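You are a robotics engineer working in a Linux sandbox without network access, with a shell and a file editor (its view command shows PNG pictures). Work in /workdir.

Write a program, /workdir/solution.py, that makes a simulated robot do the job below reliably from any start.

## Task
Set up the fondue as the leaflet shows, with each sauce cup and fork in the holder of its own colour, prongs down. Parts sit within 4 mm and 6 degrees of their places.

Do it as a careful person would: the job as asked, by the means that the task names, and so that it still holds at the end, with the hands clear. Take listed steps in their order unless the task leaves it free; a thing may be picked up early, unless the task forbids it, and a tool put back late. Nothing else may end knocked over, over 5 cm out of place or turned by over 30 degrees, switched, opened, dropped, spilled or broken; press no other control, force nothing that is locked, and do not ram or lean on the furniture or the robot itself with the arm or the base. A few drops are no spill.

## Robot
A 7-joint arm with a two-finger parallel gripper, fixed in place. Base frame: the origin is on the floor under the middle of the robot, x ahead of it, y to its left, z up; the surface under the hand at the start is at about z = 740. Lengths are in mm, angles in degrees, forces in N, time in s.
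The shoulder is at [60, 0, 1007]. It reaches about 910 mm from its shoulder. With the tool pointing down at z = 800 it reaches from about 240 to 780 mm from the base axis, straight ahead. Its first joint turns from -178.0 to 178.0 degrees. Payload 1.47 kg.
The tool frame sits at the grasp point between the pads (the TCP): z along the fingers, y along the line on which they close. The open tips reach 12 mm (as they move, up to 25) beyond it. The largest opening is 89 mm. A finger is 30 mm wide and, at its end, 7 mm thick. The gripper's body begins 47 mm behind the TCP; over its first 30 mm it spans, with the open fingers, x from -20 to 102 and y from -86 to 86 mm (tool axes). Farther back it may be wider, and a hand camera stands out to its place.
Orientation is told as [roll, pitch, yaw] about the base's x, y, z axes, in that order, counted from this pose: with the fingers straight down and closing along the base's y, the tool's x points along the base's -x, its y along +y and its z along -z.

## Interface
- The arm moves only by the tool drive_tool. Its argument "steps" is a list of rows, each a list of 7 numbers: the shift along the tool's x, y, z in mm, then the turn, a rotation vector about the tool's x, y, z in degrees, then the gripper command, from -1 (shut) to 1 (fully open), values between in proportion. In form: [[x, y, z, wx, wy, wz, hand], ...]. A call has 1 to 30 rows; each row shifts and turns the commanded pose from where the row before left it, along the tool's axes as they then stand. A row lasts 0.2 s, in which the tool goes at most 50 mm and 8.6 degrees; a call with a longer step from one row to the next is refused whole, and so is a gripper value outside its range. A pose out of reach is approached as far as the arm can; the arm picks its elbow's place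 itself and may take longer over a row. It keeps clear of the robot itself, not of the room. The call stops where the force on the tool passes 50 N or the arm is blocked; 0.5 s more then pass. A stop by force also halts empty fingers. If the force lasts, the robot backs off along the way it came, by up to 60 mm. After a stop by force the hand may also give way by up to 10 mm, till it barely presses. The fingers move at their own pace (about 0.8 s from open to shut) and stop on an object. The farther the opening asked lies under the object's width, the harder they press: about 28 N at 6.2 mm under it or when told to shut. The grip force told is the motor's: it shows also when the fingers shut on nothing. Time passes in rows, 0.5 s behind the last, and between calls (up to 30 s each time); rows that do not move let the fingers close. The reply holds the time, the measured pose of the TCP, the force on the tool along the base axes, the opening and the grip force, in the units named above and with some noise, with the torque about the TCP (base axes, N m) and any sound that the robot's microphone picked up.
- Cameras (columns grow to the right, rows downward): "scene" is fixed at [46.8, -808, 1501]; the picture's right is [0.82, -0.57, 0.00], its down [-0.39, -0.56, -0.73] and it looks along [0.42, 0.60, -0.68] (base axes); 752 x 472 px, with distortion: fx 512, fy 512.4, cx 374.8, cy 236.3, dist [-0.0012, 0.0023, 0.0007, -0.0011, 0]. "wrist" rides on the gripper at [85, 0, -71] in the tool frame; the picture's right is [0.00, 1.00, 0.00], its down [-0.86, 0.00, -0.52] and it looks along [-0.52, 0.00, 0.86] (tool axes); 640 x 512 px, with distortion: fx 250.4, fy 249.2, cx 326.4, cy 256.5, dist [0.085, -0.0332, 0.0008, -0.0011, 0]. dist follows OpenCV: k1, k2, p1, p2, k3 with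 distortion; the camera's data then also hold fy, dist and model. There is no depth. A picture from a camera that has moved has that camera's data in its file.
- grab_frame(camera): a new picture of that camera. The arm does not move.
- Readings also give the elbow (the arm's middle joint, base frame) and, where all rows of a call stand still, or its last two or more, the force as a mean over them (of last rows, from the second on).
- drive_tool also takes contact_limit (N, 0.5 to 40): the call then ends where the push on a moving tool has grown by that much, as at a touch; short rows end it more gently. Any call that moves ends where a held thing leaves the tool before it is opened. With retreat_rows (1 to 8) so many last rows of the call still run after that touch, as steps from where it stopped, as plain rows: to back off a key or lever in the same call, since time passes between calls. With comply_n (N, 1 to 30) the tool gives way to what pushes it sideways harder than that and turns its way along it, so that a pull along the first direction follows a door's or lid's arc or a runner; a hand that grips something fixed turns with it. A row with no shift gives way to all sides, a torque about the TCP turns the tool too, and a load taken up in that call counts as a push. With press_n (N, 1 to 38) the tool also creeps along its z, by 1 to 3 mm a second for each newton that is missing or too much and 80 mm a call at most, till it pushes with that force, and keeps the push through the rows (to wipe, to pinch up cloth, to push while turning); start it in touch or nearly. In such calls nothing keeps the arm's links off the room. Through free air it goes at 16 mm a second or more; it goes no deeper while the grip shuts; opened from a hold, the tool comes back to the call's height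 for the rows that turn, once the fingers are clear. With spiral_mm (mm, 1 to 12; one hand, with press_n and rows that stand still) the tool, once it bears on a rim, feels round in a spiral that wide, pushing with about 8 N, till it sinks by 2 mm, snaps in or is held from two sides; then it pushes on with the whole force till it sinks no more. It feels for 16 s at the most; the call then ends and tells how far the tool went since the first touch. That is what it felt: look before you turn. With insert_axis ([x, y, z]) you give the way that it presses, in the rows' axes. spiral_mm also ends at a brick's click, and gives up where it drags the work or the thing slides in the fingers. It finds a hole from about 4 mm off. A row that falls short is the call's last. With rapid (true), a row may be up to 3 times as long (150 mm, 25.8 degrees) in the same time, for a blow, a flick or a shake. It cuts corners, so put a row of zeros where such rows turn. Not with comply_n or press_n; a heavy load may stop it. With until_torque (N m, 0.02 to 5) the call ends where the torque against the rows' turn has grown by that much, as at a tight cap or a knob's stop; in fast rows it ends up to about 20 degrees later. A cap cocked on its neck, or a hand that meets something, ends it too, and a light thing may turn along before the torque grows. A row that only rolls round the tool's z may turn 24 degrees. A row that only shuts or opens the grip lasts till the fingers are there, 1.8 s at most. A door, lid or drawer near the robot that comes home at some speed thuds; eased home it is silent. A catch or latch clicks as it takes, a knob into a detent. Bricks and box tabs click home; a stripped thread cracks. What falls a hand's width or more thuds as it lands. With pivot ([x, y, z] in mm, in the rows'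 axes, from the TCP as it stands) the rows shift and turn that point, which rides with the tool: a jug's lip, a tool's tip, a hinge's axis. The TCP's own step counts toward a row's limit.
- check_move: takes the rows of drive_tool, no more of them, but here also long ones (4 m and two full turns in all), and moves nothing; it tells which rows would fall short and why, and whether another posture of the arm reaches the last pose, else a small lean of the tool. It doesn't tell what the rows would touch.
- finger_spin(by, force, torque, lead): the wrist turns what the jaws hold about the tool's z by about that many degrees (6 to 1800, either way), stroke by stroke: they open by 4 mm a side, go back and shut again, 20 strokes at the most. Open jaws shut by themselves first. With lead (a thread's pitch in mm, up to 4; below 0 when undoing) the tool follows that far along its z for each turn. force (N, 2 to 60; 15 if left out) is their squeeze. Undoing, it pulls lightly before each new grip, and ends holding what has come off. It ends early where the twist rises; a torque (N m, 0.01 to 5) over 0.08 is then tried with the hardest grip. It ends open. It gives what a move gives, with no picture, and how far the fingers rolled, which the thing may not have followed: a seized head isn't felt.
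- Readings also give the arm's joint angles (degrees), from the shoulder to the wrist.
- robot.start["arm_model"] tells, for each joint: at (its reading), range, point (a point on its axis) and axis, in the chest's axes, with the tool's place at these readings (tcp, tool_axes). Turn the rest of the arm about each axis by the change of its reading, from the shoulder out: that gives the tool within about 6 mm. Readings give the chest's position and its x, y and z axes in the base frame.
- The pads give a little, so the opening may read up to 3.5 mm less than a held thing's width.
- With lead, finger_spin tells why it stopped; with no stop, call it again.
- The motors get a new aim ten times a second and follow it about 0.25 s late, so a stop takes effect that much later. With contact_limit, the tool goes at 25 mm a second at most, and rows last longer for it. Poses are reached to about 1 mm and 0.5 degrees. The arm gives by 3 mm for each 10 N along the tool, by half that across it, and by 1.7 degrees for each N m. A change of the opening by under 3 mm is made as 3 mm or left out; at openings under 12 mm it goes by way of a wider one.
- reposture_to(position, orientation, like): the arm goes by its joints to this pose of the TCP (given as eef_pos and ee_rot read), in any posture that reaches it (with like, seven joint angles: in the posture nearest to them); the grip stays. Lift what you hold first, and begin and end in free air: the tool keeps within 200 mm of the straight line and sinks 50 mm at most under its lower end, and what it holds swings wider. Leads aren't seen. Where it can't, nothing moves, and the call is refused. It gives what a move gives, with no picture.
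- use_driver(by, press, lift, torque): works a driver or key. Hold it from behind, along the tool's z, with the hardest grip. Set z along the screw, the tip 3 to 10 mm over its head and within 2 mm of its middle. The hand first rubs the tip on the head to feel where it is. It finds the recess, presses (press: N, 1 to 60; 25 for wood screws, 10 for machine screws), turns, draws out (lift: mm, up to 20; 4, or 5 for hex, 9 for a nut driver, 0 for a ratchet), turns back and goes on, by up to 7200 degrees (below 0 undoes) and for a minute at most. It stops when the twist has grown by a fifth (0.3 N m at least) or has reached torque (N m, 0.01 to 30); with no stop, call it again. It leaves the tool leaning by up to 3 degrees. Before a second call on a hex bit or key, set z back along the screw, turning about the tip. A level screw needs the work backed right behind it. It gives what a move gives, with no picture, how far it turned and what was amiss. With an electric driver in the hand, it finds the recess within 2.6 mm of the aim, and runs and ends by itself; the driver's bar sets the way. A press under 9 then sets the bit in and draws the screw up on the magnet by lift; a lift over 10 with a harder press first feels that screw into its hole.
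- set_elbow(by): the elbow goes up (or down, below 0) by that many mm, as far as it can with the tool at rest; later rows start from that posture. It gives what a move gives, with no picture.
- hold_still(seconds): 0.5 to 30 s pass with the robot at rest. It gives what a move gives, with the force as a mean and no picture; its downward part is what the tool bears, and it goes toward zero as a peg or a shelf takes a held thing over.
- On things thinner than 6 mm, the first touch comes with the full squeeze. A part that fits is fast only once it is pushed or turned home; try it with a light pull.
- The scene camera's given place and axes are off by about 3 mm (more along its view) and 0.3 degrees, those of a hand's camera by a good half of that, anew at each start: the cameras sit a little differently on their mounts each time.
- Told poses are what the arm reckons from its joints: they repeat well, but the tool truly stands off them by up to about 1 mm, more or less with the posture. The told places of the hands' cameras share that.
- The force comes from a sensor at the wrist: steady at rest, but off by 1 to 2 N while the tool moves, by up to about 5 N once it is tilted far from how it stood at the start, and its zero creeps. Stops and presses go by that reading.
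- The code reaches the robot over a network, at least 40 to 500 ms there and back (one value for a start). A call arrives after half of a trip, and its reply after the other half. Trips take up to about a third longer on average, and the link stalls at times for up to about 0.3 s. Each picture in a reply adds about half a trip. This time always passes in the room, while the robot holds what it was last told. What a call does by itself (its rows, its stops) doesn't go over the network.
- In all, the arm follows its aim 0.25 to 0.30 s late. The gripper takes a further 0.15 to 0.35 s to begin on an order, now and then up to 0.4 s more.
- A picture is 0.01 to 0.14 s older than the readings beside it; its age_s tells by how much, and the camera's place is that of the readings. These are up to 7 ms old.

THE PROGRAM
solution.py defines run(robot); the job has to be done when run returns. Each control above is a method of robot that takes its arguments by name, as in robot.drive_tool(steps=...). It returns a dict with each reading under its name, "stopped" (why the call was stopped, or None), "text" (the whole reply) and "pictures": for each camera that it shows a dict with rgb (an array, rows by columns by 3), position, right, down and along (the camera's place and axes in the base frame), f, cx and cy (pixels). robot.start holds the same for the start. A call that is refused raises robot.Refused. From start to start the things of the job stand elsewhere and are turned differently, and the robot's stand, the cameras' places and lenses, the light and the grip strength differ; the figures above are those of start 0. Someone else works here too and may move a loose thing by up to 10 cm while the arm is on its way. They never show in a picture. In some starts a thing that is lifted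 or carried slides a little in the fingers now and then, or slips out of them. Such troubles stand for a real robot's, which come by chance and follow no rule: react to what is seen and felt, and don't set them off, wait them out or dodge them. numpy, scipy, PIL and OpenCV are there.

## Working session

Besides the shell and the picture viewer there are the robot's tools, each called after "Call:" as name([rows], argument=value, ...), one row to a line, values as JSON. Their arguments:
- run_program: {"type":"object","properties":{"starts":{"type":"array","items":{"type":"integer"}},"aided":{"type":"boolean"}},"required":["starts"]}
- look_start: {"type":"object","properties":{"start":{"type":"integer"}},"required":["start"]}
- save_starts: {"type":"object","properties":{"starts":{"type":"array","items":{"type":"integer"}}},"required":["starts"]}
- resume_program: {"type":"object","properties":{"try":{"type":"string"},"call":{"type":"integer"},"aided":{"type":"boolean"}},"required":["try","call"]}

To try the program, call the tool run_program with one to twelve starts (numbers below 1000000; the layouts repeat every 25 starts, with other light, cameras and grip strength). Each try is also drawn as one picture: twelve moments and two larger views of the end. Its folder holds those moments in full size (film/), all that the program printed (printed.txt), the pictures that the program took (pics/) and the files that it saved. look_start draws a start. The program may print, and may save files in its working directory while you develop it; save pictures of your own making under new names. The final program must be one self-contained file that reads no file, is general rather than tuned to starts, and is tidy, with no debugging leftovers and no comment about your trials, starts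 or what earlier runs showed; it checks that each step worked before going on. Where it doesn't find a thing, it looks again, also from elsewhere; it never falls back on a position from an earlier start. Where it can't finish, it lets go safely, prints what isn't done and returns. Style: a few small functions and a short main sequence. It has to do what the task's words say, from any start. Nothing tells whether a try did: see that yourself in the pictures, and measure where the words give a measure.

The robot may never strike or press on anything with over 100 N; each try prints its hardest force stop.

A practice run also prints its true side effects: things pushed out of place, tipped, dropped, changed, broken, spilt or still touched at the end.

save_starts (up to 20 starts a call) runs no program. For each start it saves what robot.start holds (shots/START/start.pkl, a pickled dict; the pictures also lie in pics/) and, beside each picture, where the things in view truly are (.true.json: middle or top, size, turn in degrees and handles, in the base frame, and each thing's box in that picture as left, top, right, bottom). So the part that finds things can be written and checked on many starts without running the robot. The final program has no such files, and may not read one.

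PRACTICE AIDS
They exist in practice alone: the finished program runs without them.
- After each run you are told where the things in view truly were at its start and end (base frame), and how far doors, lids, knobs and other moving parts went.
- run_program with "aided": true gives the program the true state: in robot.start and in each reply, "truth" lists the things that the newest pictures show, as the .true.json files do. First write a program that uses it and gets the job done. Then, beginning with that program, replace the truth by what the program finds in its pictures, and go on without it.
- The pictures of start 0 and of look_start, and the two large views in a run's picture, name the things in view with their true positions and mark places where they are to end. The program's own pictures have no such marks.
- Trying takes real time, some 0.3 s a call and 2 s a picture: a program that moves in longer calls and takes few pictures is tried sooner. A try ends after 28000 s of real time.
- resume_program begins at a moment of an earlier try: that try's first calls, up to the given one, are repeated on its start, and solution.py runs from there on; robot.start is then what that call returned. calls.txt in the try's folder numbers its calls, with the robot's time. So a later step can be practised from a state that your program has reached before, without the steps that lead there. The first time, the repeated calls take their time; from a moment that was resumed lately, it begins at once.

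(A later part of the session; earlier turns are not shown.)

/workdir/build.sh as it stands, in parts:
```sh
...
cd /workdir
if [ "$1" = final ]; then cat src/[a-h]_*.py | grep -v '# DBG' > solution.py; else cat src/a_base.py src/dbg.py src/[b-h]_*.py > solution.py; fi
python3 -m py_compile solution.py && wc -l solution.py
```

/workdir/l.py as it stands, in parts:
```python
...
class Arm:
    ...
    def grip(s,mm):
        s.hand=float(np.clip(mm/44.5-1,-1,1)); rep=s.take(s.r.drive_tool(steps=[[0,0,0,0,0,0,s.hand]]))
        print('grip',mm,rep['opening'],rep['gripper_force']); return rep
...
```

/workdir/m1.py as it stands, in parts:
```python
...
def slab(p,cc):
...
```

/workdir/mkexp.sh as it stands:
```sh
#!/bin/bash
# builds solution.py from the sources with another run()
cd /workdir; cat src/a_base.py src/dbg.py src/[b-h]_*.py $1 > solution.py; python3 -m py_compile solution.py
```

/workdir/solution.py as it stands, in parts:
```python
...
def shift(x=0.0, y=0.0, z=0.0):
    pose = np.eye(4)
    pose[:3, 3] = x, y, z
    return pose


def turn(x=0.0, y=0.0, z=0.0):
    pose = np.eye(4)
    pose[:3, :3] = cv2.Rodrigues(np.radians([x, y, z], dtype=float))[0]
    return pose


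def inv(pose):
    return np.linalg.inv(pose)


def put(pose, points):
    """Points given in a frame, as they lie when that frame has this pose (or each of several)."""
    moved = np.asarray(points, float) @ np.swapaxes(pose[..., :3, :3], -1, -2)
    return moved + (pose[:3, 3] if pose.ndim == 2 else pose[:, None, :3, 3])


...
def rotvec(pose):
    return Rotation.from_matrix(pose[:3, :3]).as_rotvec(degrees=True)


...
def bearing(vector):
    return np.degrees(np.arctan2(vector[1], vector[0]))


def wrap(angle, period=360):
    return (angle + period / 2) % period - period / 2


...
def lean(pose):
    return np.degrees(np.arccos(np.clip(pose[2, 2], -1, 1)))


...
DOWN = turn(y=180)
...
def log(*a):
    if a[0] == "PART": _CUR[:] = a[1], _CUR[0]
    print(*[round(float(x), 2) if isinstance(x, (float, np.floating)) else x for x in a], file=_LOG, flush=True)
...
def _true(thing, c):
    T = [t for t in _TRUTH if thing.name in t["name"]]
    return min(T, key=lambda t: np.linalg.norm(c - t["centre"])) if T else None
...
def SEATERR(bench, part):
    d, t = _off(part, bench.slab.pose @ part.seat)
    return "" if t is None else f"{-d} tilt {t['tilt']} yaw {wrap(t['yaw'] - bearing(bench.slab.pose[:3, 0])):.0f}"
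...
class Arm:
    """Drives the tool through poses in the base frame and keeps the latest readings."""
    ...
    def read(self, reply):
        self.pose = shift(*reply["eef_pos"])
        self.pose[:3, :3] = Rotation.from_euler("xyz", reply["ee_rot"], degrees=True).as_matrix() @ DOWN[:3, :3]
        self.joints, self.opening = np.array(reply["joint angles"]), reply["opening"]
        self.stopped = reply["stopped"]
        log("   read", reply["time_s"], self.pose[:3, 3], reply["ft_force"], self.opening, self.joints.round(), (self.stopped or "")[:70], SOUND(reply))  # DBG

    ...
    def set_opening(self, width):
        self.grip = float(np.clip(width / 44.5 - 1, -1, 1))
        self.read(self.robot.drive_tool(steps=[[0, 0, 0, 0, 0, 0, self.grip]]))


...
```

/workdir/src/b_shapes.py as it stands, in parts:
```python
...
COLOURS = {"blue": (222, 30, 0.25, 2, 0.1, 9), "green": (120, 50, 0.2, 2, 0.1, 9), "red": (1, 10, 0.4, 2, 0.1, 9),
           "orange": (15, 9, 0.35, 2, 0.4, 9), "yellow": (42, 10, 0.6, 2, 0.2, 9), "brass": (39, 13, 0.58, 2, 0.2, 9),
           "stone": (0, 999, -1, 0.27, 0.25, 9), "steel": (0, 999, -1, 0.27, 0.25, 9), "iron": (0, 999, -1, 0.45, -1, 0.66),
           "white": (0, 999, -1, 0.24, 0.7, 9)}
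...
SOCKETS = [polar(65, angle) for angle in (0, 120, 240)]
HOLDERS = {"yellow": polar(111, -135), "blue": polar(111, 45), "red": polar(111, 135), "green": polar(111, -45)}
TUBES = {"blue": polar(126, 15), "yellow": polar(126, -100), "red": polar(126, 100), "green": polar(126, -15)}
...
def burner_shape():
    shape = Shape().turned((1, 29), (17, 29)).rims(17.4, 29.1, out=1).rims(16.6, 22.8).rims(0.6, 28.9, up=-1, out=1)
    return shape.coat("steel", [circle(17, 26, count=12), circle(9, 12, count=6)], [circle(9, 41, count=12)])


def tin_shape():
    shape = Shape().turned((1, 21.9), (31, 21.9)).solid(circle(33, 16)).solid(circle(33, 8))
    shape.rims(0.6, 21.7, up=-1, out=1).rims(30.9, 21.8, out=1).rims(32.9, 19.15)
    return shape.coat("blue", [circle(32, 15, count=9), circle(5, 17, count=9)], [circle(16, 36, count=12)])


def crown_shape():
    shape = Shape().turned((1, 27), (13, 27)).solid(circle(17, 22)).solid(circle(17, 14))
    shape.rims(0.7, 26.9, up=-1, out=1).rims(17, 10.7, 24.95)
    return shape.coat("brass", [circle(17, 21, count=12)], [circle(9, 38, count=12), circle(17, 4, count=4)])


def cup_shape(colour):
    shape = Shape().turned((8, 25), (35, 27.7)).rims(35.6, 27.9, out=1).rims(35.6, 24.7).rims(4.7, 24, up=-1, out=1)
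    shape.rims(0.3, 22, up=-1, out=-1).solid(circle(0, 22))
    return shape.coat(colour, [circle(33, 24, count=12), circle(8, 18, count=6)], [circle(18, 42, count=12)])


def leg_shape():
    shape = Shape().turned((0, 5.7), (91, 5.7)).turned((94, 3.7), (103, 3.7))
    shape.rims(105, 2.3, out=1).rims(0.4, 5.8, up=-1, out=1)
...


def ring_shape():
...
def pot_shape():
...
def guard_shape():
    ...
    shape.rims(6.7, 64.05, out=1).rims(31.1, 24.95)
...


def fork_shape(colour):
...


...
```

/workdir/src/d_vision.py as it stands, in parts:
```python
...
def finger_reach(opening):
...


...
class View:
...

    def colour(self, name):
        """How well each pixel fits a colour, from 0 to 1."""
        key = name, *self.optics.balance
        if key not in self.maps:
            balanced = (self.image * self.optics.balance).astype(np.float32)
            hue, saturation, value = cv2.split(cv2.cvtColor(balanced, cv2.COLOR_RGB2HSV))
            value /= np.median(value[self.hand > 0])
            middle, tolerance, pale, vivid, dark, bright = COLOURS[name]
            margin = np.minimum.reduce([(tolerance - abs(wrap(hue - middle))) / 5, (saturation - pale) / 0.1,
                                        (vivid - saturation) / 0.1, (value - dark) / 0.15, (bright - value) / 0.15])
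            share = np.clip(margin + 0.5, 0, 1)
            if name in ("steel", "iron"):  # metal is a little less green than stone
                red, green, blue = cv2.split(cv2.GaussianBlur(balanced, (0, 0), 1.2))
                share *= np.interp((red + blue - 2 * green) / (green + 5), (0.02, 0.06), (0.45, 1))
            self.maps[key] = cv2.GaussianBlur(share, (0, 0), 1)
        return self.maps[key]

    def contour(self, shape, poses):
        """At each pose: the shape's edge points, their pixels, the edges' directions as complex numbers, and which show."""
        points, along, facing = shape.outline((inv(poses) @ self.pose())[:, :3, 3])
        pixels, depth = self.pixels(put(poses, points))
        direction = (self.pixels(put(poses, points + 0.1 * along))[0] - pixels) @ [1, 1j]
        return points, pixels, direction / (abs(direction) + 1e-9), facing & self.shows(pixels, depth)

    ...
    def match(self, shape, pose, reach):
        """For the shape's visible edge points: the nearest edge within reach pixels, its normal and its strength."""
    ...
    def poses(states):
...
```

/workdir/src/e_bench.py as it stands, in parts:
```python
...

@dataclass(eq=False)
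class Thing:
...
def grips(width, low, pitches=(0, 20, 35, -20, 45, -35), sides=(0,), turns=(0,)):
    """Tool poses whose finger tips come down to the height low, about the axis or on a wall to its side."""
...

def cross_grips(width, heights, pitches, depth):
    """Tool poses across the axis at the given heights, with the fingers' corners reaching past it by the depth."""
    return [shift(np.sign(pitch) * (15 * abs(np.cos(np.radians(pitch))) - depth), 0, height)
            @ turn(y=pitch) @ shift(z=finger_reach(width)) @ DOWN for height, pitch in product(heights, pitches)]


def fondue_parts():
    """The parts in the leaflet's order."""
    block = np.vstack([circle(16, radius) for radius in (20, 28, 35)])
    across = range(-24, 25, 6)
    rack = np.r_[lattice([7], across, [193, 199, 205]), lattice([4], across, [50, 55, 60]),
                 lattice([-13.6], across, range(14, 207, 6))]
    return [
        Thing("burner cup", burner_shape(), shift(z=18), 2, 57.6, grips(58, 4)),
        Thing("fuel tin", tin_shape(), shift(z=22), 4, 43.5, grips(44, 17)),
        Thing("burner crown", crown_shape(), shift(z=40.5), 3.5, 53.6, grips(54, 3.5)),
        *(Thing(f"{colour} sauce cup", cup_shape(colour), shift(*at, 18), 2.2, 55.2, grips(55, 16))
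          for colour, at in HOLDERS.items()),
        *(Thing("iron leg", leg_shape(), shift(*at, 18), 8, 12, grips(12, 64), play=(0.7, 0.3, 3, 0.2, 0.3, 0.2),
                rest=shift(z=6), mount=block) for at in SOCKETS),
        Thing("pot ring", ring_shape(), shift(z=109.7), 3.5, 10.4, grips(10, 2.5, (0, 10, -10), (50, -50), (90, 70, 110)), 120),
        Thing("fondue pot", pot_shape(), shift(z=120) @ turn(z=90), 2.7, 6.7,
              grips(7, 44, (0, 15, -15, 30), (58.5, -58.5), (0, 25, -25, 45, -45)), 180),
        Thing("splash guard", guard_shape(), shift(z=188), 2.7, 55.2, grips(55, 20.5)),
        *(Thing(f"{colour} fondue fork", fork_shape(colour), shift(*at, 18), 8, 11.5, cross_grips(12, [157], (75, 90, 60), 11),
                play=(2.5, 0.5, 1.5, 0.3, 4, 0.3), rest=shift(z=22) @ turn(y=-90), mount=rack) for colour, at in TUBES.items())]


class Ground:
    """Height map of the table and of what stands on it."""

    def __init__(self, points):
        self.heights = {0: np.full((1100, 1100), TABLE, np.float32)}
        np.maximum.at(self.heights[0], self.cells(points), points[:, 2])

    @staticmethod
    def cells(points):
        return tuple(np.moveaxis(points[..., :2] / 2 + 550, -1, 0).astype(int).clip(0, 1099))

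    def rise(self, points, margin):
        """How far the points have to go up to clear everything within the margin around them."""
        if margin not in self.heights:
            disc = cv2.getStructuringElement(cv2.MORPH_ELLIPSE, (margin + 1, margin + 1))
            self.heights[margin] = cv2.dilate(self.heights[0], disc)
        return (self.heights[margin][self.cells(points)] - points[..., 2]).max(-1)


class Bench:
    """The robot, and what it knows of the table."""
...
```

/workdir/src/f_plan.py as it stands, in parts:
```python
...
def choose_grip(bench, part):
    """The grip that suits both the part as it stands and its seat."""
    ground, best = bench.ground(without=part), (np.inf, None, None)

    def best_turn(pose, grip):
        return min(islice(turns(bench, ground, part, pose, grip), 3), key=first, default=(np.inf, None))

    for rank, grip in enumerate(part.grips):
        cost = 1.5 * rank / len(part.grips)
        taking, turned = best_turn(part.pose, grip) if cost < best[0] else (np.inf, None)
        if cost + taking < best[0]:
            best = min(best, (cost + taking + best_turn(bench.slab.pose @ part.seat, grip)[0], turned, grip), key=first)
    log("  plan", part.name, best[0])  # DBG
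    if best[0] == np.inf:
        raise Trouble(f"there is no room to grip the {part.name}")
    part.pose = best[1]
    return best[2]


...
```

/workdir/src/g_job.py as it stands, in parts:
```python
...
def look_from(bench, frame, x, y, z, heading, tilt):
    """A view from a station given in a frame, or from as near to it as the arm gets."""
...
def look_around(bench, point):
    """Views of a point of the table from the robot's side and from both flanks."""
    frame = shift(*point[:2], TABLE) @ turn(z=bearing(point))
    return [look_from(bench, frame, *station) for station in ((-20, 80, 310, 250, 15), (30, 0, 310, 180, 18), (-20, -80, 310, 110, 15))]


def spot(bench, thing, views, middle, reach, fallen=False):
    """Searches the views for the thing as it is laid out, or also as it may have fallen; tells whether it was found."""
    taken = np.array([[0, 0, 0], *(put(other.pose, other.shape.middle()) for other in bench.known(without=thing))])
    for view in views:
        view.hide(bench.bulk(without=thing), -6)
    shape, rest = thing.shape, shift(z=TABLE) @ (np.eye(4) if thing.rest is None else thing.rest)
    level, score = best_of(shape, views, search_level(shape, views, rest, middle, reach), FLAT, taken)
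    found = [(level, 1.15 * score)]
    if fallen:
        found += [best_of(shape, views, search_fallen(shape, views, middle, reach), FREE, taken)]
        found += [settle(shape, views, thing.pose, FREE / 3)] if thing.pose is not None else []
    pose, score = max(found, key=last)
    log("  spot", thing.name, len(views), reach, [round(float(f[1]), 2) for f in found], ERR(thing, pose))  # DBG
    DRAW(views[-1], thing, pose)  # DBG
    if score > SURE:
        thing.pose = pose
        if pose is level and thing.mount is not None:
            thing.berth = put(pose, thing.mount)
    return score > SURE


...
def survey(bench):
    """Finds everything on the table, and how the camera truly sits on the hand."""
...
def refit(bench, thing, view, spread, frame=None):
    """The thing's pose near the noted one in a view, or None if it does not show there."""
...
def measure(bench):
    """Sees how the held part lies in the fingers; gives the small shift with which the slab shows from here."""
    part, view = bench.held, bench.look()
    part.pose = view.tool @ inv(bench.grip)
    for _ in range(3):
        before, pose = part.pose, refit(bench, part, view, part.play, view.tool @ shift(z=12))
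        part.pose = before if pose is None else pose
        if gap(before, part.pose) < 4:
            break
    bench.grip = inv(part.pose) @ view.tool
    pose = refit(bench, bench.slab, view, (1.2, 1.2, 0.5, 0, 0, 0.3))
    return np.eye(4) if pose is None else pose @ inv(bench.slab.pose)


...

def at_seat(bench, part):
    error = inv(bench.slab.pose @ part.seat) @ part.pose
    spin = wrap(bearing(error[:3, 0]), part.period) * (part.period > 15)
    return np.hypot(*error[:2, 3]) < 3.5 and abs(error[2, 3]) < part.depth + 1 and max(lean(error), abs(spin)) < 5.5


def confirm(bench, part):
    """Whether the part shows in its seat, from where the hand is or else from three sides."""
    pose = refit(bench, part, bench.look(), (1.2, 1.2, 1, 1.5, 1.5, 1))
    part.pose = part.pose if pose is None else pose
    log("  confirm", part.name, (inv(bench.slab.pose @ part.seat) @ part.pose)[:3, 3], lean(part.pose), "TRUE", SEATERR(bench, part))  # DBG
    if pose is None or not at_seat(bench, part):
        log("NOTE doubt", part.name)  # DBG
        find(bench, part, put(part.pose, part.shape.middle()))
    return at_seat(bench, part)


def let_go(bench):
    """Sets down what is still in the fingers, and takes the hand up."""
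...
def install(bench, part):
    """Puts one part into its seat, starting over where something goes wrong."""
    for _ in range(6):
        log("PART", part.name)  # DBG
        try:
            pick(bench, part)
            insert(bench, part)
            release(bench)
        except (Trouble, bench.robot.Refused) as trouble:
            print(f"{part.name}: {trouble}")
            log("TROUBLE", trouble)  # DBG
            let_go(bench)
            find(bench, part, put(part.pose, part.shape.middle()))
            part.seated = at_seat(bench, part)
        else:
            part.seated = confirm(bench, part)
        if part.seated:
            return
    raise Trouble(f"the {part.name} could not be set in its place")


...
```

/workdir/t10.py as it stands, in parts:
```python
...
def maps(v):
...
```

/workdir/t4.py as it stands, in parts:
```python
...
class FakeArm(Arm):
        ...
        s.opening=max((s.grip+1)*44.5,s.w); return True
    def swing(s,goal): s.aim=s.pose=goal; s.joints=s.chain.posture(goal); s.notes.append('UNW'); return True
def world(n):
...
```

```bash
cd /workdir && python3 - <<'EOF'
p='/workdir/src/d_vision.py'; s=open(p).read()
a=s.index('    def colour'); b=s.index('    def contour')
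s=s[:a]+'''    def colour(self, name):
        """How well each pixel fits a colour, from 0 to 1. Iron is darker than its surroundings, steel less green than stone."""
        key = name, *self.optics.balance
        if key not in self.maps:
            balanced = (self.image * self.optics.balance).astype(np.float32)
            hue, saturation, value = cv2.split(cv2.cvtColor(balanced, cv2.COLOR_RGB2HSV))
            value /= 1 + (cv2.morphologyEx(value, cv2.MORPH_CLOSE, np.ones((45, 45))) if name == "iron"
                          else np.median(value[self.hand > 0]))
            middle, tolerance, pale, vivid, dark, bright = COLOURS[name]
            margin = np.minimum.reduce([(tolerance - abs(wrap(hue - middle))) / 5, (saturation - pale) / 0.1,
                                        (vivid - saturation) / 0.1, (value - dark) / 0.15, (bright - value) / 0.3])
            share = np.clip(margin + 0.5, 0, 1)
            if name == "steel":
                red, green, blue = cv2.split(cv2.GaussianBlur(balanced, (0, 0), 1.2))
                share *= np.interp((red + blue - 2 * green) / (green + 5), (0.02, 0.06), (0.4, 1))
            self.maps[key] = cv2.GaussianBlur(share, (0, 0), 1)
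        return self.maps[key]

'''+s[b:]
open(p,'w').write(s)
p='/workdir/src/b_shapes.py'; s=open(p).read()
s=s.replace('"iron": (0, 999, -1, 0.45, -1, 0.66)','"iron": (0, 999, -1, 0.68, -1, 0.65)')
open(p,'w').write(s)
p='/workdir/src/e_bench.py'; s=open(p).read()
a=s.index('    return [\n        Thing("burner cup"'); b=s.index('class Ground')
s=s[:a]+'''    leg_grips = grips(12, 64) + cross_grips(12, (74, 55), (60, 75, 45, 90, -60, -45), (8, 4.5))
    fork_grips = cross_grips(12, [157], (75, 90, 60), (11, 4.5)) + cross_grips(12, (180, 200), (75, 90, 60, 45, 105), (11, 4.5))
    return [
        Thing("burner cup", burner_shape(), shift(z=18), 2.6, 57.6, grips(58, 5.5)),
        Thing("fuel tin", tin_shape(), shift(z=22), 4, 43.5, grips(44, 17)),
        Thing("burner crown", crown_shape(), shift(z=40.5), 3.5, 53.6, grips(54, 3.5)),
        *(Thing(f"{colour} sauce cup", cup_shape(colour), shift(*at, 18), 3, 55.2, grips(55, 16))
          for colour, at in HOLDERS.items()),
        *(Thing("iron leg", leg_shape(), shift(*at, 18), 8, 12, leg_grips, play=(0.7, 0.3, 3, 0.2, 0.3, 0.2),
                rest=shift(z=6), mount=block) for at in SOCKETS),
        Thing("pot ring", ring_shape(), shift(z=109.7), 3.5, 10.4, grips(10, 2.5, (0, 10, -10), (50, -50), (90, 70, 110)), 120),
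        Thing("fondue pot", pot_shape(), shift(z=120) @ turn(z=90), 2.2, 6.7,
              grips(7, 44, (0, 15, -15, 30), (58.5, -58.5), (0, 25, -25, 45, -45)), 180),
        Thing("splash guard", guard_shape(), shift(z=188), 3, 55.2, grips(55, 20.5)),
        *(Thing(f"{colour} fondue fork", fork_shape(colour), shift(*at, 18), 8, 11.5, fork_grips, play=CROSS_PLAY,
                rest=shift(z=22) @ turn(y=-90), mount=rack) for colour, at in TUBES.items())]


'''+s[b:]
a=s.index('def cross_grips'); b=s.index('def fondue_parts')
s=s[:a]+'''def cross_grips(width, heights, pitches, depths):
    """Tool poses across the axis at the given heights, with the fingers' corners reaching past it by the depths."""
    return [shift(np.sign(pitch) * (15 * abs(np.cos(np.radians(pitch))) - depth), 0, height) @ turn(y=pitch)
            @ shift(z=finger_reach(width)) @ DOWN for height, depth, pitch in product(heights, depths, pitches)]


'''+s[b:]
s=s.replace('@dataclass(eq=False)','CROSS_PLAY = (2.5, 0.5, 1.5, 0.3, 4, 0.3)  # of a rod that is held across\n\n\n@dataclass(eq=False)')
open(p,'w').write(s)
p='/workdir/src/f_plan.py'; s=open(p).read()
s=s.replace("cost = 1.5 * rank / len(part.grips)","cost = 1.5 * rank / (rank + 6)")
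s=s.replace('''    log("  plan", part.name, best[0])  # DBG''','''    log("  plan", part.name, best[0], [i for i, g in enumerate(part.grips) if g is best[2]])  # DBG''')
open(p,'w').write(s)
p='/workdir/src/g_job.py'; s=open(p).read()
s=s.replace('''        thing.pose = pose
        if pose is level and thing.mount is not None:
            thing.berth = put(pose, thing.mount)
''','''        thing.pose = pose @ turn(z=bearing(pose[2, :2])) if thing.period == 15 and lean(pose) > 5 else pose
        if pose is level and thing.mount is not None:
            thing.berth = put(pose, thing.mount)
''')
s=s.replace('''    for _ in range(3):
        before, pose = part.pose, refit(bench, part, view, part.play, view.tool @ shift(z=12))
''','''    play = CROSS_PLAY if abs(bench.grip[2, 2]) < 0.6 else part.play
    for _ in range(3):
        before, pose = part.pose, refit(bench, part, view, play, view.tool @ shift(z=12))
''')
a=s.index('def at_seat'); b=s.index('def confirm')
s=s[:a]+'''def at_seat(bench, part):
    """Whether the part's noted pose is in its seat. Rods have some play in theirs."""
    error = inv(bench.slab.pose @ part.seat) @ part.pose
    aside = np.hypot(*put(error, [0, 0, min(part.shape.middle()[2], 50)])[:2])
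    spin = wrap(bearing(error[:3, 0]), part.period) * (part.period > 15)
    return (aside < 2.4 + part.depth / 2.5 and abs(error[2, 3]) < max(part.depth, 2.8)
            and lean(error) < 2.5 + part.depth / 2 and abs(spin) < 4.5)


'''+s[b:]
open(p,'w').write(s)
EOF
cat > exp_drop.py <<'EOF'


# test only: lets each part fall once, somewhere on its way
_RNG = np.random.default_rng()
_follow, _insert = Arm.follow, insert
_ARMED = []
def follow(self, poses, **options):
    if not _ARMED or len(poses) < 8: return _follow(self, poses, **options)
    part = _ARMED.pop(); k = int(_RNG.integers(1, len(poses) - 1))
    if k > 4: _follow(self, poses[:k - 4])
    rows = []
    for i in range(max(k - 4, 0), min(k + 3, len(poses))):
        step, self.aim = inv(self.aim) @ poses[i], poses[i]
        rows.append([*map(float, step[:3, 3]), *map(float, rotvec(step)), float((part.width + 8) / 44.5 - 1) if i >= k - 1 else -1.0])
    self.read(self.robot.drive_tool(steps=rows)); self.aim = self.pose
    self.robot.hold_still(seconds=1.0)
    self.set_opening(0)
    log("DROP", part.name, k, len(poses), self.pose[:3, 3], self.opening)
    return False
Arm.follow = follow
def insert(bench, part):
    if not hasattr(part, "dropped") and _RNG.random() < CHANCE(part): _ARMED.append(part)
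    part.dropped = True
    _insert(bench, part)
CHANCE = lambda part: 1
def run(robot):
    bench = Bench(robot)
    survey(bench)
    for part in bench.parts:
        try: install(bench, part)
        except Trouble as trouble:
            log("LOST", part.name, trouble, _true(part, part.pose[:3, 3])); let_go(bench)
    look_from(bench, bench.slab.pose, 0, 0, 420, 180, 18)
    for part in bench.parts: log("END", part.name, SEATERR(bench, part))
EOF
sed -i 's/print(f"{part.name}: {trouble}")/print(f"{part.name}: {trouble}") if "stopped on its way" not in str(trouble) else 0  # DBG\n            #FINAL print(f"{part.name}: {trouble}")/' src/g_job.py
sed -i "s/grep -v '# DBG' > solution.py/grep -v '# DBG' | sed 's\/#FINAL \/\/' > solution.py/" build.sh; cat build.sh
export OMP_NUM_THREADS=1; python3 t1.py 022 && python3 t4.py 0 3 8 11 && ./mkexp.sh exp_drop.py
```

```text
#!/bin/bash
# dev build: with debug; "final" strips it
cd /workdir
if [ "$1" = final ]; then cat src/[a-h]_*.py | grep -v '# DBG' | sed 's/#FINAL //' > solution.py; else cat src/a_base.py src/dbg.py src/[b-h]_*.py > solution.py; fi
python3 -m py_compile solution.py && wc -l solution.py
208 sla 0.43 lea 0.64 fon 0.53 spl 0.68 pot 0.55 fue 0.51 blu 0.69 yel 0.58 red 0.61 gre 0.61 yel 0.43 blu 0.48 red 0.43 gre 0.50 bur 0.61 iro 0.56 iro 0.54 iro 0.51 bur 0.63 bow 0.30 t=22
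209 sla 0.39 lea 0.46 fon 0.49 spl 0.70 pot 0.53 fue 0.67 blu 0.69 yel 0.66 red 0.61 gre 0.63 yel 0.41 blu 0.48 red 0.42 gre 0.42 bur 0.64 iro 0.57 iro 0.52 iro 0.48 bur 0.58 bow 0.28 !blue fondue fork 3 !yellow fondue fork 3 t=21
210 sla 0.42 lea 0.72 fon 0.52 spl 0.52 pot 0.60 fue 0.71 blu 0.71 yel 0.75 red 0.66 gre 0.64 yel 0.36 blu 0.47 red 0.40 gre 0.40 bur 0.60 iro 0.56 iro 0.56 iro 0.59 bur 0.67 bow 0.38 !green sauce cup 4 t=21
211 sla 0.50 lea 0.63 fon 0.60 spl 0.79 pot 0.54 fue 0.76 blu 0.67 yel 0.71 red 0.68 gre 0.63 yel 0.48 blu 0.50 red 0.47 gre 0.48 bur 0.69 iro 0.53 iro 0.47 iro 0.47 bur 0.75 bow 0.32 !blue fondue fork 3 !yellow fondue fork 3 t=21multiprocessing.pool.RemoteTraceback: 
"""
Traceback (most recent call last):
  File "/workdir/t4.py", line 39, in job
    g=choose_grip(b,p); a.w=0; a.set_opening(p.width+22); travel(b,p.pose@g); a.slide(p.pose@g); a.w=p.width; a.set_opening(0); b.held,b.grip=p,g
                               ~~~~~~~~~~~~~^^^^^^^^^^^^
  File "c_arm", line 104, in set_opening
AttributeError: type object 'R' has no attribute 'drive_tool'
"""

The above exception was the direct cause of the following exception:

Traceback (most recent call last):
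  File "/workdir/t4.py", line 51, in <module>
    for r in Pool(2).imap(job,[int(x) for x in sys.argv[1:]] or range(25)): print(r,flush=True)
             ~~~~~~~~~~~~^^^^^^^^^^^^^^^^^^^^^^^^^^^^^^^^^^^^^^^^^^^^^^^^^
AttributeError: type object 'R' has no attribute 'drive_tool'
```

Call:
run_program(starts=[212,213], aided=true)

```text
start 212: the program ran to its end; ended at 641 s after 276 calls; force stops 0; side effects: none; picture: runs/023_start212/film.png
truly, at the start (base frame, mm): soapstone fondue slab middle [511.0, -44.0, 784.0], turned -92.0 degrees; burner cup middle [614.0, 163.0, 749.0], turned -81.0 degrees; fuel tin middle [730.0, 272.0, 756.0], turned 57.0 degrees; burner crown middle [570.0, 332.0, 748.0], turned 92.0 degrees; iron leg middle [670.0, -304.0, 798.0], turned -96.0 degrees; iron leg middle [665.0, -354.0, 798.0], turned -96.0 degrees; iron leg middle [660.0, -404.0, 798.0], turned -96.0 degrees; pot ring middle [406.0, 425.0, 748.0], turned -45.0 degrees; fondue pot middle [416.0, 227.0, 777.0], turned 2.0 degrees; splash guard middle [669.0, 456.0, 756.0], turned 100.0 degrees; green sauce cup middle [356.0, -248.0, 758.0], turned -91.0 degrees; red sauce cup middle [348.0, -323.0, 758.0], turned -90.0 degrees; blue sauce cup middle [315.0, -401.0, 758.0], turned -33.0 degrees; yellow sauce cup middle [368.0, -569.0, 758.0], turned -172.0 degrees; blue fondue fork middle [439.0, -381.0, 762.0], turned 7.0 degrees; yellow fondue fork middle [480.0, -375.0, 762.0], turned 7.0 degrees
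truly, at the end (base frame, mm): soapstone fondue slab middle [511.0, -44.0, 784.0], turned -92.0 degrees; burner cup middle [511.0, -44.0, 767.0], turned -95.0 degrees; burner crown middle [511.0, -43.0, 789.0], turned 64.0 degrees; iron leg middle [481.0, 14.0, 810.0], turned -25.0 degrees; iron leg middle [576.0, -46.0, 810.0], turned -15.0 degrees; pot ring middle [522.0, -44.0, 857.0], turned -92.0 degrees; fondue pot middle [510.0, -44.0, 896.0], turned -92.0 degrees; splash guard middle [511.0, -45.0, 944.0], turned 67.0 degrees; green sauce cup middle [587.0, -124.0, 776.0], turned -50.0 degrees; red sauce cup middle [435.0, 38.0, 776.0], turned -26.0 degrees; blue sauce cup middle [593.0, 33.0, 776.0], turned 8.0 degrees; yellow sauce cup middle [430.0, -119.0, 776.0], turned -127.0 degrees; blue fondue fork middle [633.0, -16.0, 868.0], turned -82.0 degrees; yellow fondue fork middle [490.0, -167.0, 868.0], turned 72.0 degrees; red fondue fork middle [499.0, 82.0, 868.0], turned -32.0 degrees; green fondue fork middle [628.0, -84.0, 868.0], turned 73.0 degrees
The fondue is set up.

start 213: the program ran to its end; ended at 558 s after 264 calls; force stops 0; side effects: none; picture: runs/023_start213/film.png
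truly, at the start (base frame, mm): soapstone fondue slab middle [480.0, -50.0, 784.0], turned -90.0 degrees; burner cup middle [692.0, 96.0, 749.0], turned -91.0 degrees; fuel tin middle [580.0, 158.0, 756.0], turned 82.0 degrees; burner crown middle [684.0, 215.0, 748.0], turned 75.0 degrees; iron leg middle [671.0, -310.0, 798.0], turned -105.0 degrees; iron leg middle [657.0, -359.0, 798.0], turned -105.0 degrees; iron leg middle [644.0, -407.0, 798.0], turned -105.0 degrees; pot ring middle [381.0, 411.0, 748.0], turned 152.0 degrees; fondue pot middle [400.0, 231.0, 777.0], turned -6.0 degrees; splash guard middle [574.0, 415.0, 756.0], turned -62.0 degrees; green sauce cup middle [344.0, -248.0, 758.0], turned -98.0 degrees; red sauce cup middle [342.0, -332.0, 758.0], turned -86.0 degrees; blue sauce cup middle [353.0, -415.0, 758.0], turned -74.0 degrees; yellow sauce cup middle [449.0, -581.0, 758.0], turned -139.0 degrees; blue fondue fork middle [444.0, -379.0, 762.0], turned -10.0 degrees; yellow fondue fork middle [486.0, -386.0, 762.0], turned -10.0 degrees
truly, at the end (base frame, mm): soapstone fondue slab middle [480.0, -50.0, 784.0], turned -90.0 degrees; burner cup middle [480.0, -51.0, 767.0], turned -101.0 degrees; burner crown middle [480.0, -50.0, 789.0], turned 44.0 degrees; iron leg middle [447.0, -106.0, 811.0], turned -90.0 degrees; iron leg middle [447.0, 7.0, 811.0], turned -13.0 degrees; pot ring middle [475.0, -59.0, 858.0], turned 150.0 degrees; fondue pot middle [479.0, -50.0, 897.0], turned -90.0 degrees; splash guard middle [480.0, -50.0, 945.0], turned -91.0 degrees; red sauce cup middle [401.0, 29.0, 776.0], turned -30.0 degrees; blue sauce cup middle [559.0, 28.0, 776.0], turned -36.0 degrees; yellow sauce cup middle [402.0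, -129.0, 776.0], turned -100.0 degrees; blue fondue fork middle [606.0, -16.0, 868.0], turned -77.0 degrees; yellow fondue fork middle [459.0, -171.0, 868.0], turned 71.0 degrees; red fondue fork middle [456.0, 79.0, 868.0], turned -49.0 degrees; green fondue fork middle [603.0, -83.0, 868.0], turned 79.0 degrees; leaflet middle [861.0, -50.0, 873.0], turned -92.0 degrees
The fondue is set up.
```

```bash
cd /workdir && sed -i "s/^    def swing(s,goal)/    def set_opening(s,w): s.grip=w\/44.5-1; s.opening=max(w,s.w)\n    def swing(s,goal)/" t4.py && export OMP_NUM_THREADS=1; ./mkexp.sh exp_drop.py; python3 summ.py 023 | grep -v unwind; python3 t4.py | sed -E 's/ [a-z]{5} g[01] t0 [0-9.]+  top[0-9]+ j3=-?[0-9]+;//g' | cut -c1-330
```

```text
== runs/023_start212
202 blue sauce c |  refit blue sauce cup -0.0 moved [-3.7 3.4 0.3] [0. 0. 0.] err [-13.1 75.4 0.3] tilt 0.0/0
219 blue sauce c |  spot blue sauce cup 3 170 [0.72, 0.64, -0.0] err [-1.2 0.1 0. ] tilt 0.0/0
621 red fondue f | NOTE doubt red fondue fork
638 red fondue f |  spot red fondue fork 3 170 [0.07, 0.48, 0.44] 
675 green fondue | NOTE doubt green fondue fork
692 green fondue |  spot green fondue fork 3 170 [0.15, 0.44, 0.33] 
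== runs/023_start213
263 red sauce cu |  feel red sauce cup 1 True 4.51
270 red sauce cu |  feel red sauce cup 2 True 1.41
312 green sauce  |  feel green sauce cup 1 True 5.03
319 green sauce  |  feel green sauce cup 2 True 0.43
0:[] grerk g3 t0 2.7  top1010 j3=94; rows=1179 t=13
1:[] blurk g2 t0 1.9  top1015 j3=32; yelrk g2 t0 1.7  top1015 j3=17; rows=1194 t=12
2:[] fuein g1 t1 0.2  top840 j3=74; blurk g2 t0 1.9  top1015 j3=35; yelrk g2 t0 1.7  top1015 j3=13; redrk g2 t0 1.7  top1070 j3=68; rows=1181 t=12
3:[] blurk g2 t0 1.9  top1015 j3=35; yelrk g2 t0 1.7  top1015 j3=19; redrk g2 t0 1.7  top1090 j3=59; rows=1194 t=11
4:[] burwn g2 t0 0.8  top846 j3=17; blurk g2 t0 2.1  top1015 j3=-44; yelrk g2 t0 1.7  top1015 j3=-57; redrk g2 t0 1.7  top1090 j3=-15; rows=1191 t=14
5:[] redrk g3 t0 2.3  top1009 j3=101; grerk g3 t0 2.8  top1010 j3=78; rows=1167 t=12
6:[] yelrk g3 t0 2.4  top1010 j3=82; redrk g3 t0 2.4  top1010 j3=101; rows=1197 t=13
7:[] fuein g0 t0 0.0 ['UNW'] top836 j3=2; blurk g3 t0 2.6  top1010 j3=-8; yelrk g3 t0 2.5  top1010 j3=28; redrk g3 t0 2.3  top1025 j3=12; grerk g4 t0 3.5  top1003 j3=49; rows=1211 t=13
8:[] blurk g2 t0 1.8  top1015 j3=-136; rows=1201 t=13
9:[] blurk g2 t0 1.9  top1015 j3=30; yelrk g2 t0 1.7  top1015 j3=17; redrk g2 t0 1.7  top1100 j3=72; rows=1218 t=10
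10:[] blurk g0 t0 2.5 ['UNW'] top1009 j3=-41; yelrk g3 t0 2.5  top1010 j3=-3; redrk g3 t0 2.3  top1025 j3=-11; grerk g4 t0 3.5  top1003 j3=27; rows=1218 t=13
11:[] burup g2 t0 0.9  top831 j3=33; redrk g3 t0 2.3  top1009 j3=176; grerk g3 t0 2.9  top1010 j3=92; rows=1192 t=13
12:[] fuein g1 t3 0.2  top840 j3=28; grerk g3 t0 2.6  top1010 j3=92; rows=1214 t=13
13:[] blurk g2 t0 1.9  top1015 j3=33; yelrk g3 t0 2.4  top1010 j3=54; grerk g3 t0 2.7  top1010 j3=36; rows=1203 t=12
14:[] fuein g2 t0 0.5  top841 j3=46; burwn g0 t0 0.3 ['IKFAIL', 'UNW'] top841 j3=3; blurk g3 t0 2.6  top1010 j3=20; yelrk g3 t0 2.4  top1010 j3=39; redrk g3 t0 2.4  top1025 j3=44; rows=1169 t=11
15:[] blurk g3 t0 2.6  top1010 j3=19; yelrk g3 t0 2.5  top1010 j3=63; redrk g3 t0 2.3  top1056 j3=15; grerk g3 t0 2.9  top1010 j3=32; rows=1163 t=11
16:[] blurk g2 t0 1.8 ['UNW'] top1015 j3=-34; rows=1200 t=13
17:[] burup g3 t0 0.6  top831 j3=72; burwn g2 t0 0.8  top846 j3=69; yelrk g2 t0 1.7  top1015 j3=95; rows=1201 t=13
18:[] yelrk g3 t0 2.5  top1010 j3=64; redrk g3 t0 2.3  top1030 j3=15; rows=1172 t=11
19:[] yelup g2 t1 0.9  top835 j3=68; blurk g0 t0 2.6 ['UNW'] top1009 j3=-41; redrk g3 t0 2.4  top1077 j3=-8; grerk g3 t0 2.9  top1010 j3=12; rows=1199 t=13
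20:[] splrd g2 t0 0.5  top1002 j3=130; yelrk g2 t0 1.6  top1015 j3=5; redrk g2 t0 1.7  top1090 j3=56; rows=1178 t=11
21:[] blurk g3 t0 2.5  top1010 j3=-7; yelrk g3 t0 2.5  top1010 j3=30; redrk g3 t0 2.3  top1066 j3=17; grerk g4 t0 3.7  top1003 j3=48; rows=1171 t=12
22:[] burwn g2 t0 0.8  top846 j3=36; blurk g2 t0 2.1  top1015 j3=100; grerk g3 t0 2.8  top1010 j3=198; rows=1225 t=13
23:[] yelup g2 t0 0.6  top839 j3=4; redup g0 t0 0.0 ['IKFAIL', 'UNW'] top853 j3=-1; blurk g5 t0 1.7  top1016 j3=-14; redrk g3 t0 2.3  top1009 j3=-16; grerk g3 t0 2.7  top1010 j3=-83; rows=1208 t=14
24:[] burup g2 t0 1.0  top831 j3=-1; rows=1185 t=11
```

Call:
run_program(starts=[214,215], aided=true)

```text
start 214: the program ran to its end; ended at 1918 s after 790 calls; force stops 0; side effects: none; picture: runs/024_start214/film.png
truly, at the start (base frame, mm): soapstone fondue slab middle [486.0, -42.0, 784.0], turned -92.0 degrees; burner cup middle [675.0, 164.0, 749.0], turned -64.0 degrees; fuel tin middle [813.0, 219.0, 756.0], turned -164.0 degrees; burner crown middle [579.0, 214.0, 748.0], turned -18.0 degrees; iron leg middle [659.0, -250.0, 798.0], turned -78.0 degrees; iron leg middle [670.0, -299.0, 798.0], turned -78.0 degrees; iron leg middle [680.0, -348.0, 798.0], turned -78.0 degrees; pot ring middle [433.0, 395.0, 748.0], turned -103.0 degrees; fondue pot middle [383.0, 199.0, 777.0], turned -5.0 degrees; splash guard middle [633.0, 395.0, 756.0], turned -23.0 degrees; green sauce cup middle [342.0, -237.0, 758.0], turned -84.0 degrees; red sauce cup middle [366.0, -324.0, 758.0], turned -75.0 degrees; blue sauce cup middle [360.0, -415.0, 758.0], turned 171.0 degrees; yellow sauce cup middle [350.0, -605.0, 758.0], turned 129.0 degrees; blue fondue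 fork middle [456.0, -343.0, 762.0], turned -1.0 degrees; yellow fondue fork middle [498.0, -343.0, 762.0], turned -1.0 degrees
truly, at the end (base frame, mm): soapstone fondue slab middle [486.0, -42.0, 784.0], turned -92.0 degrees; burner crown middle [490.0, -44.0, 792.0], turned -36.0 degrees; iron leg middle [549.0, -44.0, 811.0], turned -46.0 degrees; iron leg middle [466.0, -149.0, 764.0], turned 38.0 degrees; iron leg middle [391.0, 24.0, 800.0], turned -74.0 degrees; pot ring middle [492.0, -62.0, 814.0], turned 151.0 degrees; fondue pot middle [363.0, 97.0, 800.0], turned -61.0 degrees; splash guard middle [453.0, -31.0, 812.0], turned -55.0 degrees; green sauce cup middle [562.0, -123.0, 776.0], turned 23.0 degrees; red sauce cup middle [411.0, 38.0, 776.0], turned -38.0 degrees; blue sauce cup middle [567.0, 34.0, 776.0], turned -153.0 degrees; yellow sauce cup middle [405.0, -118.0, 776.0], turned 163.0 degrees; blue fondue fork middle [609.0, -10.0, 868.0], turned -77.0 degrees; yellow fondue fork middle [453.0, -253.0, 747.0], turned 117.0 degrees; red fondue fork middle [545.0, -347.0, 762.0], turned -5.0 degrees; green fondue fork middle [606.0, -73.0, 868.0], turned -171.0 degrees
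iron leg: there is no free way for the arm
iron leg: there is no free way for the arm
iron leg: there is no free way for the arm
iron leg: there is no free way for the arm
iron leg: there is no free way for the arm
red fondue fork: there is no room to grip the red fondue fork
red fondue fork: there is no room to grip the red fondue fork
red fondue fork: there is no room to grip the red fondue fork
red fondue fork: there is no room to grip the red fondue fork
red fondue fork: there is no room to grip the red fondue fork
red fondue fork: there is no room to grip the red fondue fork

start 215: the program ran to its end; ended at 1957 s after 901 calls; force stops 0; side effects: none; picture: runs/024_start215/film.png
truly, at the start (base frame, mm): soapstone fondue slab middle [486.0, -92.0, 784.0], turned -90.0 degrees; burner cup middle [614.0, 125.0, 749.0], turned -91.0 degrees; fuel tin middle [680.0, 201.0, 756.0], turned 80.0 degrees; burner crown middle [533.0, 114.0, 748.0], turned -101.0 degrees; iron leg middle [633.0, -354.0, 798.0], turned -98.0 degrees; iron leg middle [626.0, -403.0, 798.0], turned -98.0 degrees; iron leg middle [619.0, -453.0, 798.0], turned -98.0 degrees; pot ring middle [356.0, 326.0, 748.0], turned -138.0 degrees; fondue pot middle [395.0, 136.0, 777.0], turned -1.0 degrees; splash guard middle [557.0, 326.0, 756.0], turned 86.0 degrees; green sauce cup middle [357.0, -294.0, 758.0], turned -77.0 degrees; red sauce cup middle [349.0, -420.0, 758.0], turned -45.0 degrees; blue sauce cup middle [464.0, -620.0, 758.0], turned -2.0 degrees; yellow sauce cup middle [356.0, -573.0, 758.0], turned -84.0 degrees; blue fondue fork middle [435.0, -415.0, 762.0], turned 0.0 degrees; yellow fondue fork middle [477.0, -415.0, 762.0], turned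 0.0 degrees
truly, at the end (base frame, mm): soapstone fondue slab middle [487.0, -92.0, 784.0], turned -90.0 degrees; burner cup middle [487.0, -92.0, 767.0], turned -88.0 degrees; fuel tin middle [487.0, -91.0, 778.0], turned -26.0 degrees; burner crown middle [488.0, -90.0, 789.0], turned -137.0 degrees; iron leg middle [550.0, -94.0, 811.0], turned -66.0 degrees; iron leg middle [522.0, -228.0, 763.0], turned -151.0 degrees; iron leg middle [453.0, -38.0, 811.0], turned -156.0 degrees; pot ring middle [497.0, -93.0, 841.0], turned -79.0 degrees; fondue pot middle [383.0, -79.0, 823.0], turned -112.0 degrees; splash guard middle [539.0, -17.0, 800.0], turned -58.0 degrees; green sauce cup middle [565.0, -171.0, 776.0], turned -19.0 degrees; red sauce cup middle [409.0, -13.0, 776.0], turned 64.0 degrees; blue sauce cup middle [566.0, -13.0, 776.0], turned -11.0 degrees; yellow sauce cup middle [408.0, -171.0, 776.0], turned 164.0 degrees; blue fondue fork middle [537.0, -366.0, 762.0], turned 22.0 degrees; yellow fondue fork middle [463.0, -215.0, 868.0], turned -15.0 degrees
iron leg: there is no room to grip the iron leg
iron leg: there is no room to grip the iron leg
iron leg: there is no room to grip the iron leg
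iron leg: there is no room to grip the iron leg
iron leg: there is no room to grip the iron leg
pot ring: there is no room to grip the pot ring
pot ring: there is no room to grip the pot ring
fondue pot: the fondue pot does not go into its seat
fondue pot: the fondue pot does not go into its seat
blue fondue fork: there is no room to grip the blue fondue fork
blue fondue fork: there is no room to grip the blue fondue fork
blue fondue fork: there is no room to grip the blue fondue fork
blue fondue fork: there is no room to grip the blue fondue fork
blue fondue fork: there is no room to grip the blue fondue fork
red fondue fork: there is no room to grip the red fondue fork
red fondue fork: there is no room to grip the red fondue fork
red fondue fork: there is no room to grip the red fondue fork
red fondue fork: there is no room to grip the red fondue fork
red fondue fork: there is no room to grip the red fondue fork
green fondue fork: there is no room to grip the green fondue fork
green fondue fork: there is no room to grip the green fondue fork
green fondue fork: there is no room to grip the green fondue fork
green fondue fork: there is no room to grip the green fondue fork
green fondue fork: there is no room to grip the green fondue fork
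green fondue fork: there is no room to grip the green fondue fork
```

```bash
cd /workdir && cat > drops.py <<'EOF'
import sys,glob,re
for d in sorted(glob.glob(f'runs/{sys.argv[1]}_*')):
    print('==',d); out=''; prev=None
    for l in open(d+'/log.txt').read().split('\n'):
        l=re.sub(' +',' ',l).strip(); s=None
        if l.startswith('DROP'): m=re.match(r'DROP (.*?) (\d+) (\d+) \[(.*)\]',l); s=f'\n{m[1][:14]} {m[2]}/{m[3]} z{float(m[4].split()[2]):.0f}:'
        elif l.startswith('spot') and out: m=re.match(r'spot .*? (\d+) (\d+) (\[.*?\])( err (\[.*\]) tilt (.*))?',l); s=f' S{m[1]}{m[3]}'.replace(', ','/').replace('0.','.')+(f' e{max(abs(float(x)) for x in m[5][1:-1].split()):.0f} t{m[6]}' if m[4] else '')
        elif l.startswith('plan') and out: s=' p'+''.join(l.split()[-2:])
        elif l.startswith('TROUBLE') and 'on its way' not in l: s=' !'+' '.join(l.split()[-9:])[:22]
        elif l.startswith('feel') and out: s=f' f{float(l.split()[-1]):.0f}'
        elif l.startswith('confirm') and out: s=' C'
        elif l.startswith(('LOST','NOTE doubt','NOTE st','NOTE unw')) and out: s=' '+l[:10]
        if s and (s not in out.split('\n')[-1] or s.startswith((' f',' C','\n'))) : out+=s
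    print(out)
EOF
python3 drops.py 024
```

```text
== runs/024_start214

burner cup 7/19 z808: S3[.72/.62/-.02] e0 t0.0/0 p1.42[0] f-0 C p1.53[2]
fuel tin 9/28 z805: S3[.7/.66/-.0] e1 t0.0/0 p0.2[0] f0 C p0.3[0]
burner crown 3/19 z786: S3[.68/.62/-.01] e0 t0.0/0 p0.3[0] f0 C p0.2[0]
yellow sauce c 1/31 z800: S3[.55/.49/.0] e1 t0.0/0 p0.2[0] f1 C p0.02[0]
blue sauce cup 20/34 z872: S3[.27/.5/-.0] e1 t8.0/8 p0.05[0] f0 C p0.0[0]
red sauce cup 2/25 z835: S3[.72/.64/.07] e0 t0.0/0 p0.0[0] f1 C p0.03[0]
green sauce cu 16/21 z822: S3[.26/.24/.03] e9 t0.0/39 p0.38[0] S3[.28/.27/.22] e9 t0.0/39 p0.4[0] S3[.27/.37/.23] e0 t38.7/39 p0.68[1] f1 C p0.25[0] NOTE unwin
iron leg 5/20 z873: S3[.52/.59/-.0] e2 t0.2/0 p0.2[0] f-1 C p0.62[1]
iron leg 28/31 z896: S3[.12/.33/.04] e1 t89.7/90 p4.19[28] NOTE unwin !TROUBLE there is no fr S3[.1/.35/.38] e1 t90.2/90 p4.2[28] S3[.1/.27/.37] e1 t90.0/90 S3[.09/.14/.39] e1 t90.0/90 S3[.09/.12/.39] e1 t89.8/90 S3[.1/.16/.4] e1 t89.6/90 LOST iron  p0.58[1]
iron leg 15/21 z894: S3[.16/.23/.12] e0 t87.6/90 S7[.22/.2/.12] e359 t0.0/90 S13[.16/.29/.06] e318 t86.8/90 LOST iron  p0.3[1]
pot ring 19/38 z788: S3[.6/.54/-.01] e0 t0.0/0 p0.16[0] f-1 C NOTE doubt S3[.13/.31/.06] e4 t42.4/43 p0.93[0] f-3 C S3[.11/.32/.05] e4 t43.0/43 p0.95[0] f-1 C S3[.11/.29/.06] e4 t43.1/43 f-3 C S3[.11/.29/.06] e4 t42.7/43 f-2 C S3[.1/.3/.06] e5 t43.5/44 LOST pot r p0.36[0]
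fondue pot 10/22 z918: S3[.07/.07/.0] e31 t162.2/43 S7[.12/.11/.01] e434 t0.0/43 S13[.13/.15/.0] e372 t64.8/43 LOST fondu p0.58[1]
splash guard 28/30 z990: S3[.05/.21/.03] e253 t151.8/48 S7[.21/.19/.02] e342 t0.0/48 S13[.18/.19/.02] e331 t51.4/48 LOST splas p4.06[2]
blue fondue fo 4/40 z819: S3[.68/.6/-.0] e1 t90.0/90 p4.06[2] f1 C p3.8[0]
yellow fondue  15/36 z816: S3[.46/.61/.12] e1 t81.5/82 p2.72[14] f5 C pinf[] !is no room to grip the S3[.6/.55/.55] S3[.64/.56/.56] S3[.64/.56/.55] S3[.62/.55/.55] LOST red f p4.29[3]
green fondue f 33/46 z909: S3[.46/.55/.08] p4.48[5] f71 f72 f71 f72 f72 f72 f71 f1 C NOTE doubt S3[.07/.43/.38]
== runs/024_start215

burner cup 13/18 z831: S3[.22/.46/-.01] e1 t6.3/6 p0.84[1] f-0 C p0.0[0] NOTE unwin
fuel tin 12/23 z822: S3[.72/.64/.0] e0 t0.0/0 p0.22[0] f1 C p0.6[0]
burner crown 10/17 z842: S3[.27/.7/.01] e0 t5.6/6 p0.62[0] f1 C p0.0[0]
yellow sauce c 12/27 z834: S3[.7/.62/.09] e0 t0.0/0 p1.54[0] f0 C p0.58[1]
blue sauce cup 11/37 z831: S3[.25/.53/-.02] e0 t40.7/41 p1.05[2] f2 C p0.0[0]
red sauce cup 16/27 z854: S3[.66/.57/-.01] e0 t0.0/0 p0.0[0] f0 C p0.04[0]
green sauce cu 4/24 z822: S3[.71/.63/.0] e0 t0.0/0 p0.04[0] f1 C p0.38[0]
iron leg 10/24 z884: S3[.62/.56/.03] e6 t0.0/0 p0.0[0] f2 C p0.9[1]
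iron leg 22/33 z909: S3[.16/.53/.01] e1 t89.2/90 p3.08[17] f-0 C p0.58[1]
iron leg 11/21 z872: S3[.17/.52/.04] e1 t77.7/78 pinf[] !there is no room to gr S3[.13/.52/.52] e1 t77.9/78 S3[.13/.52/.51] e1 t77.8/78 S3[.12/.52/.52] e1 t77.8/78 S3[.12/.53/.52] e1 t77.6/78 S3[.12/.51/.51] e1 t77.7/78 LOST iron  p0.24[0]
pot ring 15/34 z851: S3[.37/.41/.02] e2 t174.7/6 pinf[] !there is no room to gr S3[.38/.4/.4] e2 t176.1/6 S3[.4/.44/.42] e0 t5.6/6 p0.11[0] f-1 C NOTE doubt S3[.07/.08/.08] e72 t160.8/50 S7[.15/.12/.06] e320 t0.0/50 S13[.18/.06/.08] e304 t0.0/50 LOST pot r p0.28[0]
fondue pot 20/24 z955: S3[.16/.48/.0] e0 t20.5/21 p1.43[26] f23 f24 f24 f24 f25 f24 f25 f24 f24 f25 f24 f25 f24 f24 f24 f24 f24 !the fondue pot does no S3[.05/.09/.01] e8 t13.3/19 S7[.12/.2/.01] e0 t19.2/19 S13[.13/.3/.01] e0 t19.0/19 S3[.18/.46/.46] e0 t19.1/19 p0.73[0] f24 f24 f25 f24 f24 f24 f24 f24 f24 f24 f24 f24 f24 f24 f24 f23 f24 S3[.06/.1/.0] e18 t68.5/63 S7[.12/.11/.0] e406 t0.0/63 S13[.08/.06/.0] e542 t0.0/63 LOST fondu p1.41[0]
splash guard 32/35 z1022: S3[.15/.24/.01] e32 t8.8/131 S7[.18/.23/.0] e267 t167.0/131 S13[.19/.19/.0] e267 t0.0/131 LOST splas p4.04[0]
blue fondue fo 10/41 z816: S3[.52/.6/.0] e1 t95.8/96 pinf[] !is no room to grip the S3[.57/.62/.6] e1 t95.8/96 S3[.56/.61/.59] e1 t95.3/96 S3[.58/.62/.6] e1 t95.4/96 S3[.57/.61/.58] e0 t95.7/96 LOST blue  p4.15[0]
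yellow fondue  26/40 z887: S3[.43/.64/-.02] e1 t89.8/90 p6.49[23] f71 f71 f1 C p3.52[3]
red fondue for 14/44 z857: S3[.45/.58/.02] pinf[] !is no room to grip the S3[.48/.62/.6] S3[.44/.62/.61] S3[.44/.61/.61] S3[.46/.6/.6] S3[.46/.61/.61] LOST red f S3[.7/.61/.61] S3[.71/.62/.62] S3[.73/.63/.63] S3[.69/.61/.61] LOST green
```

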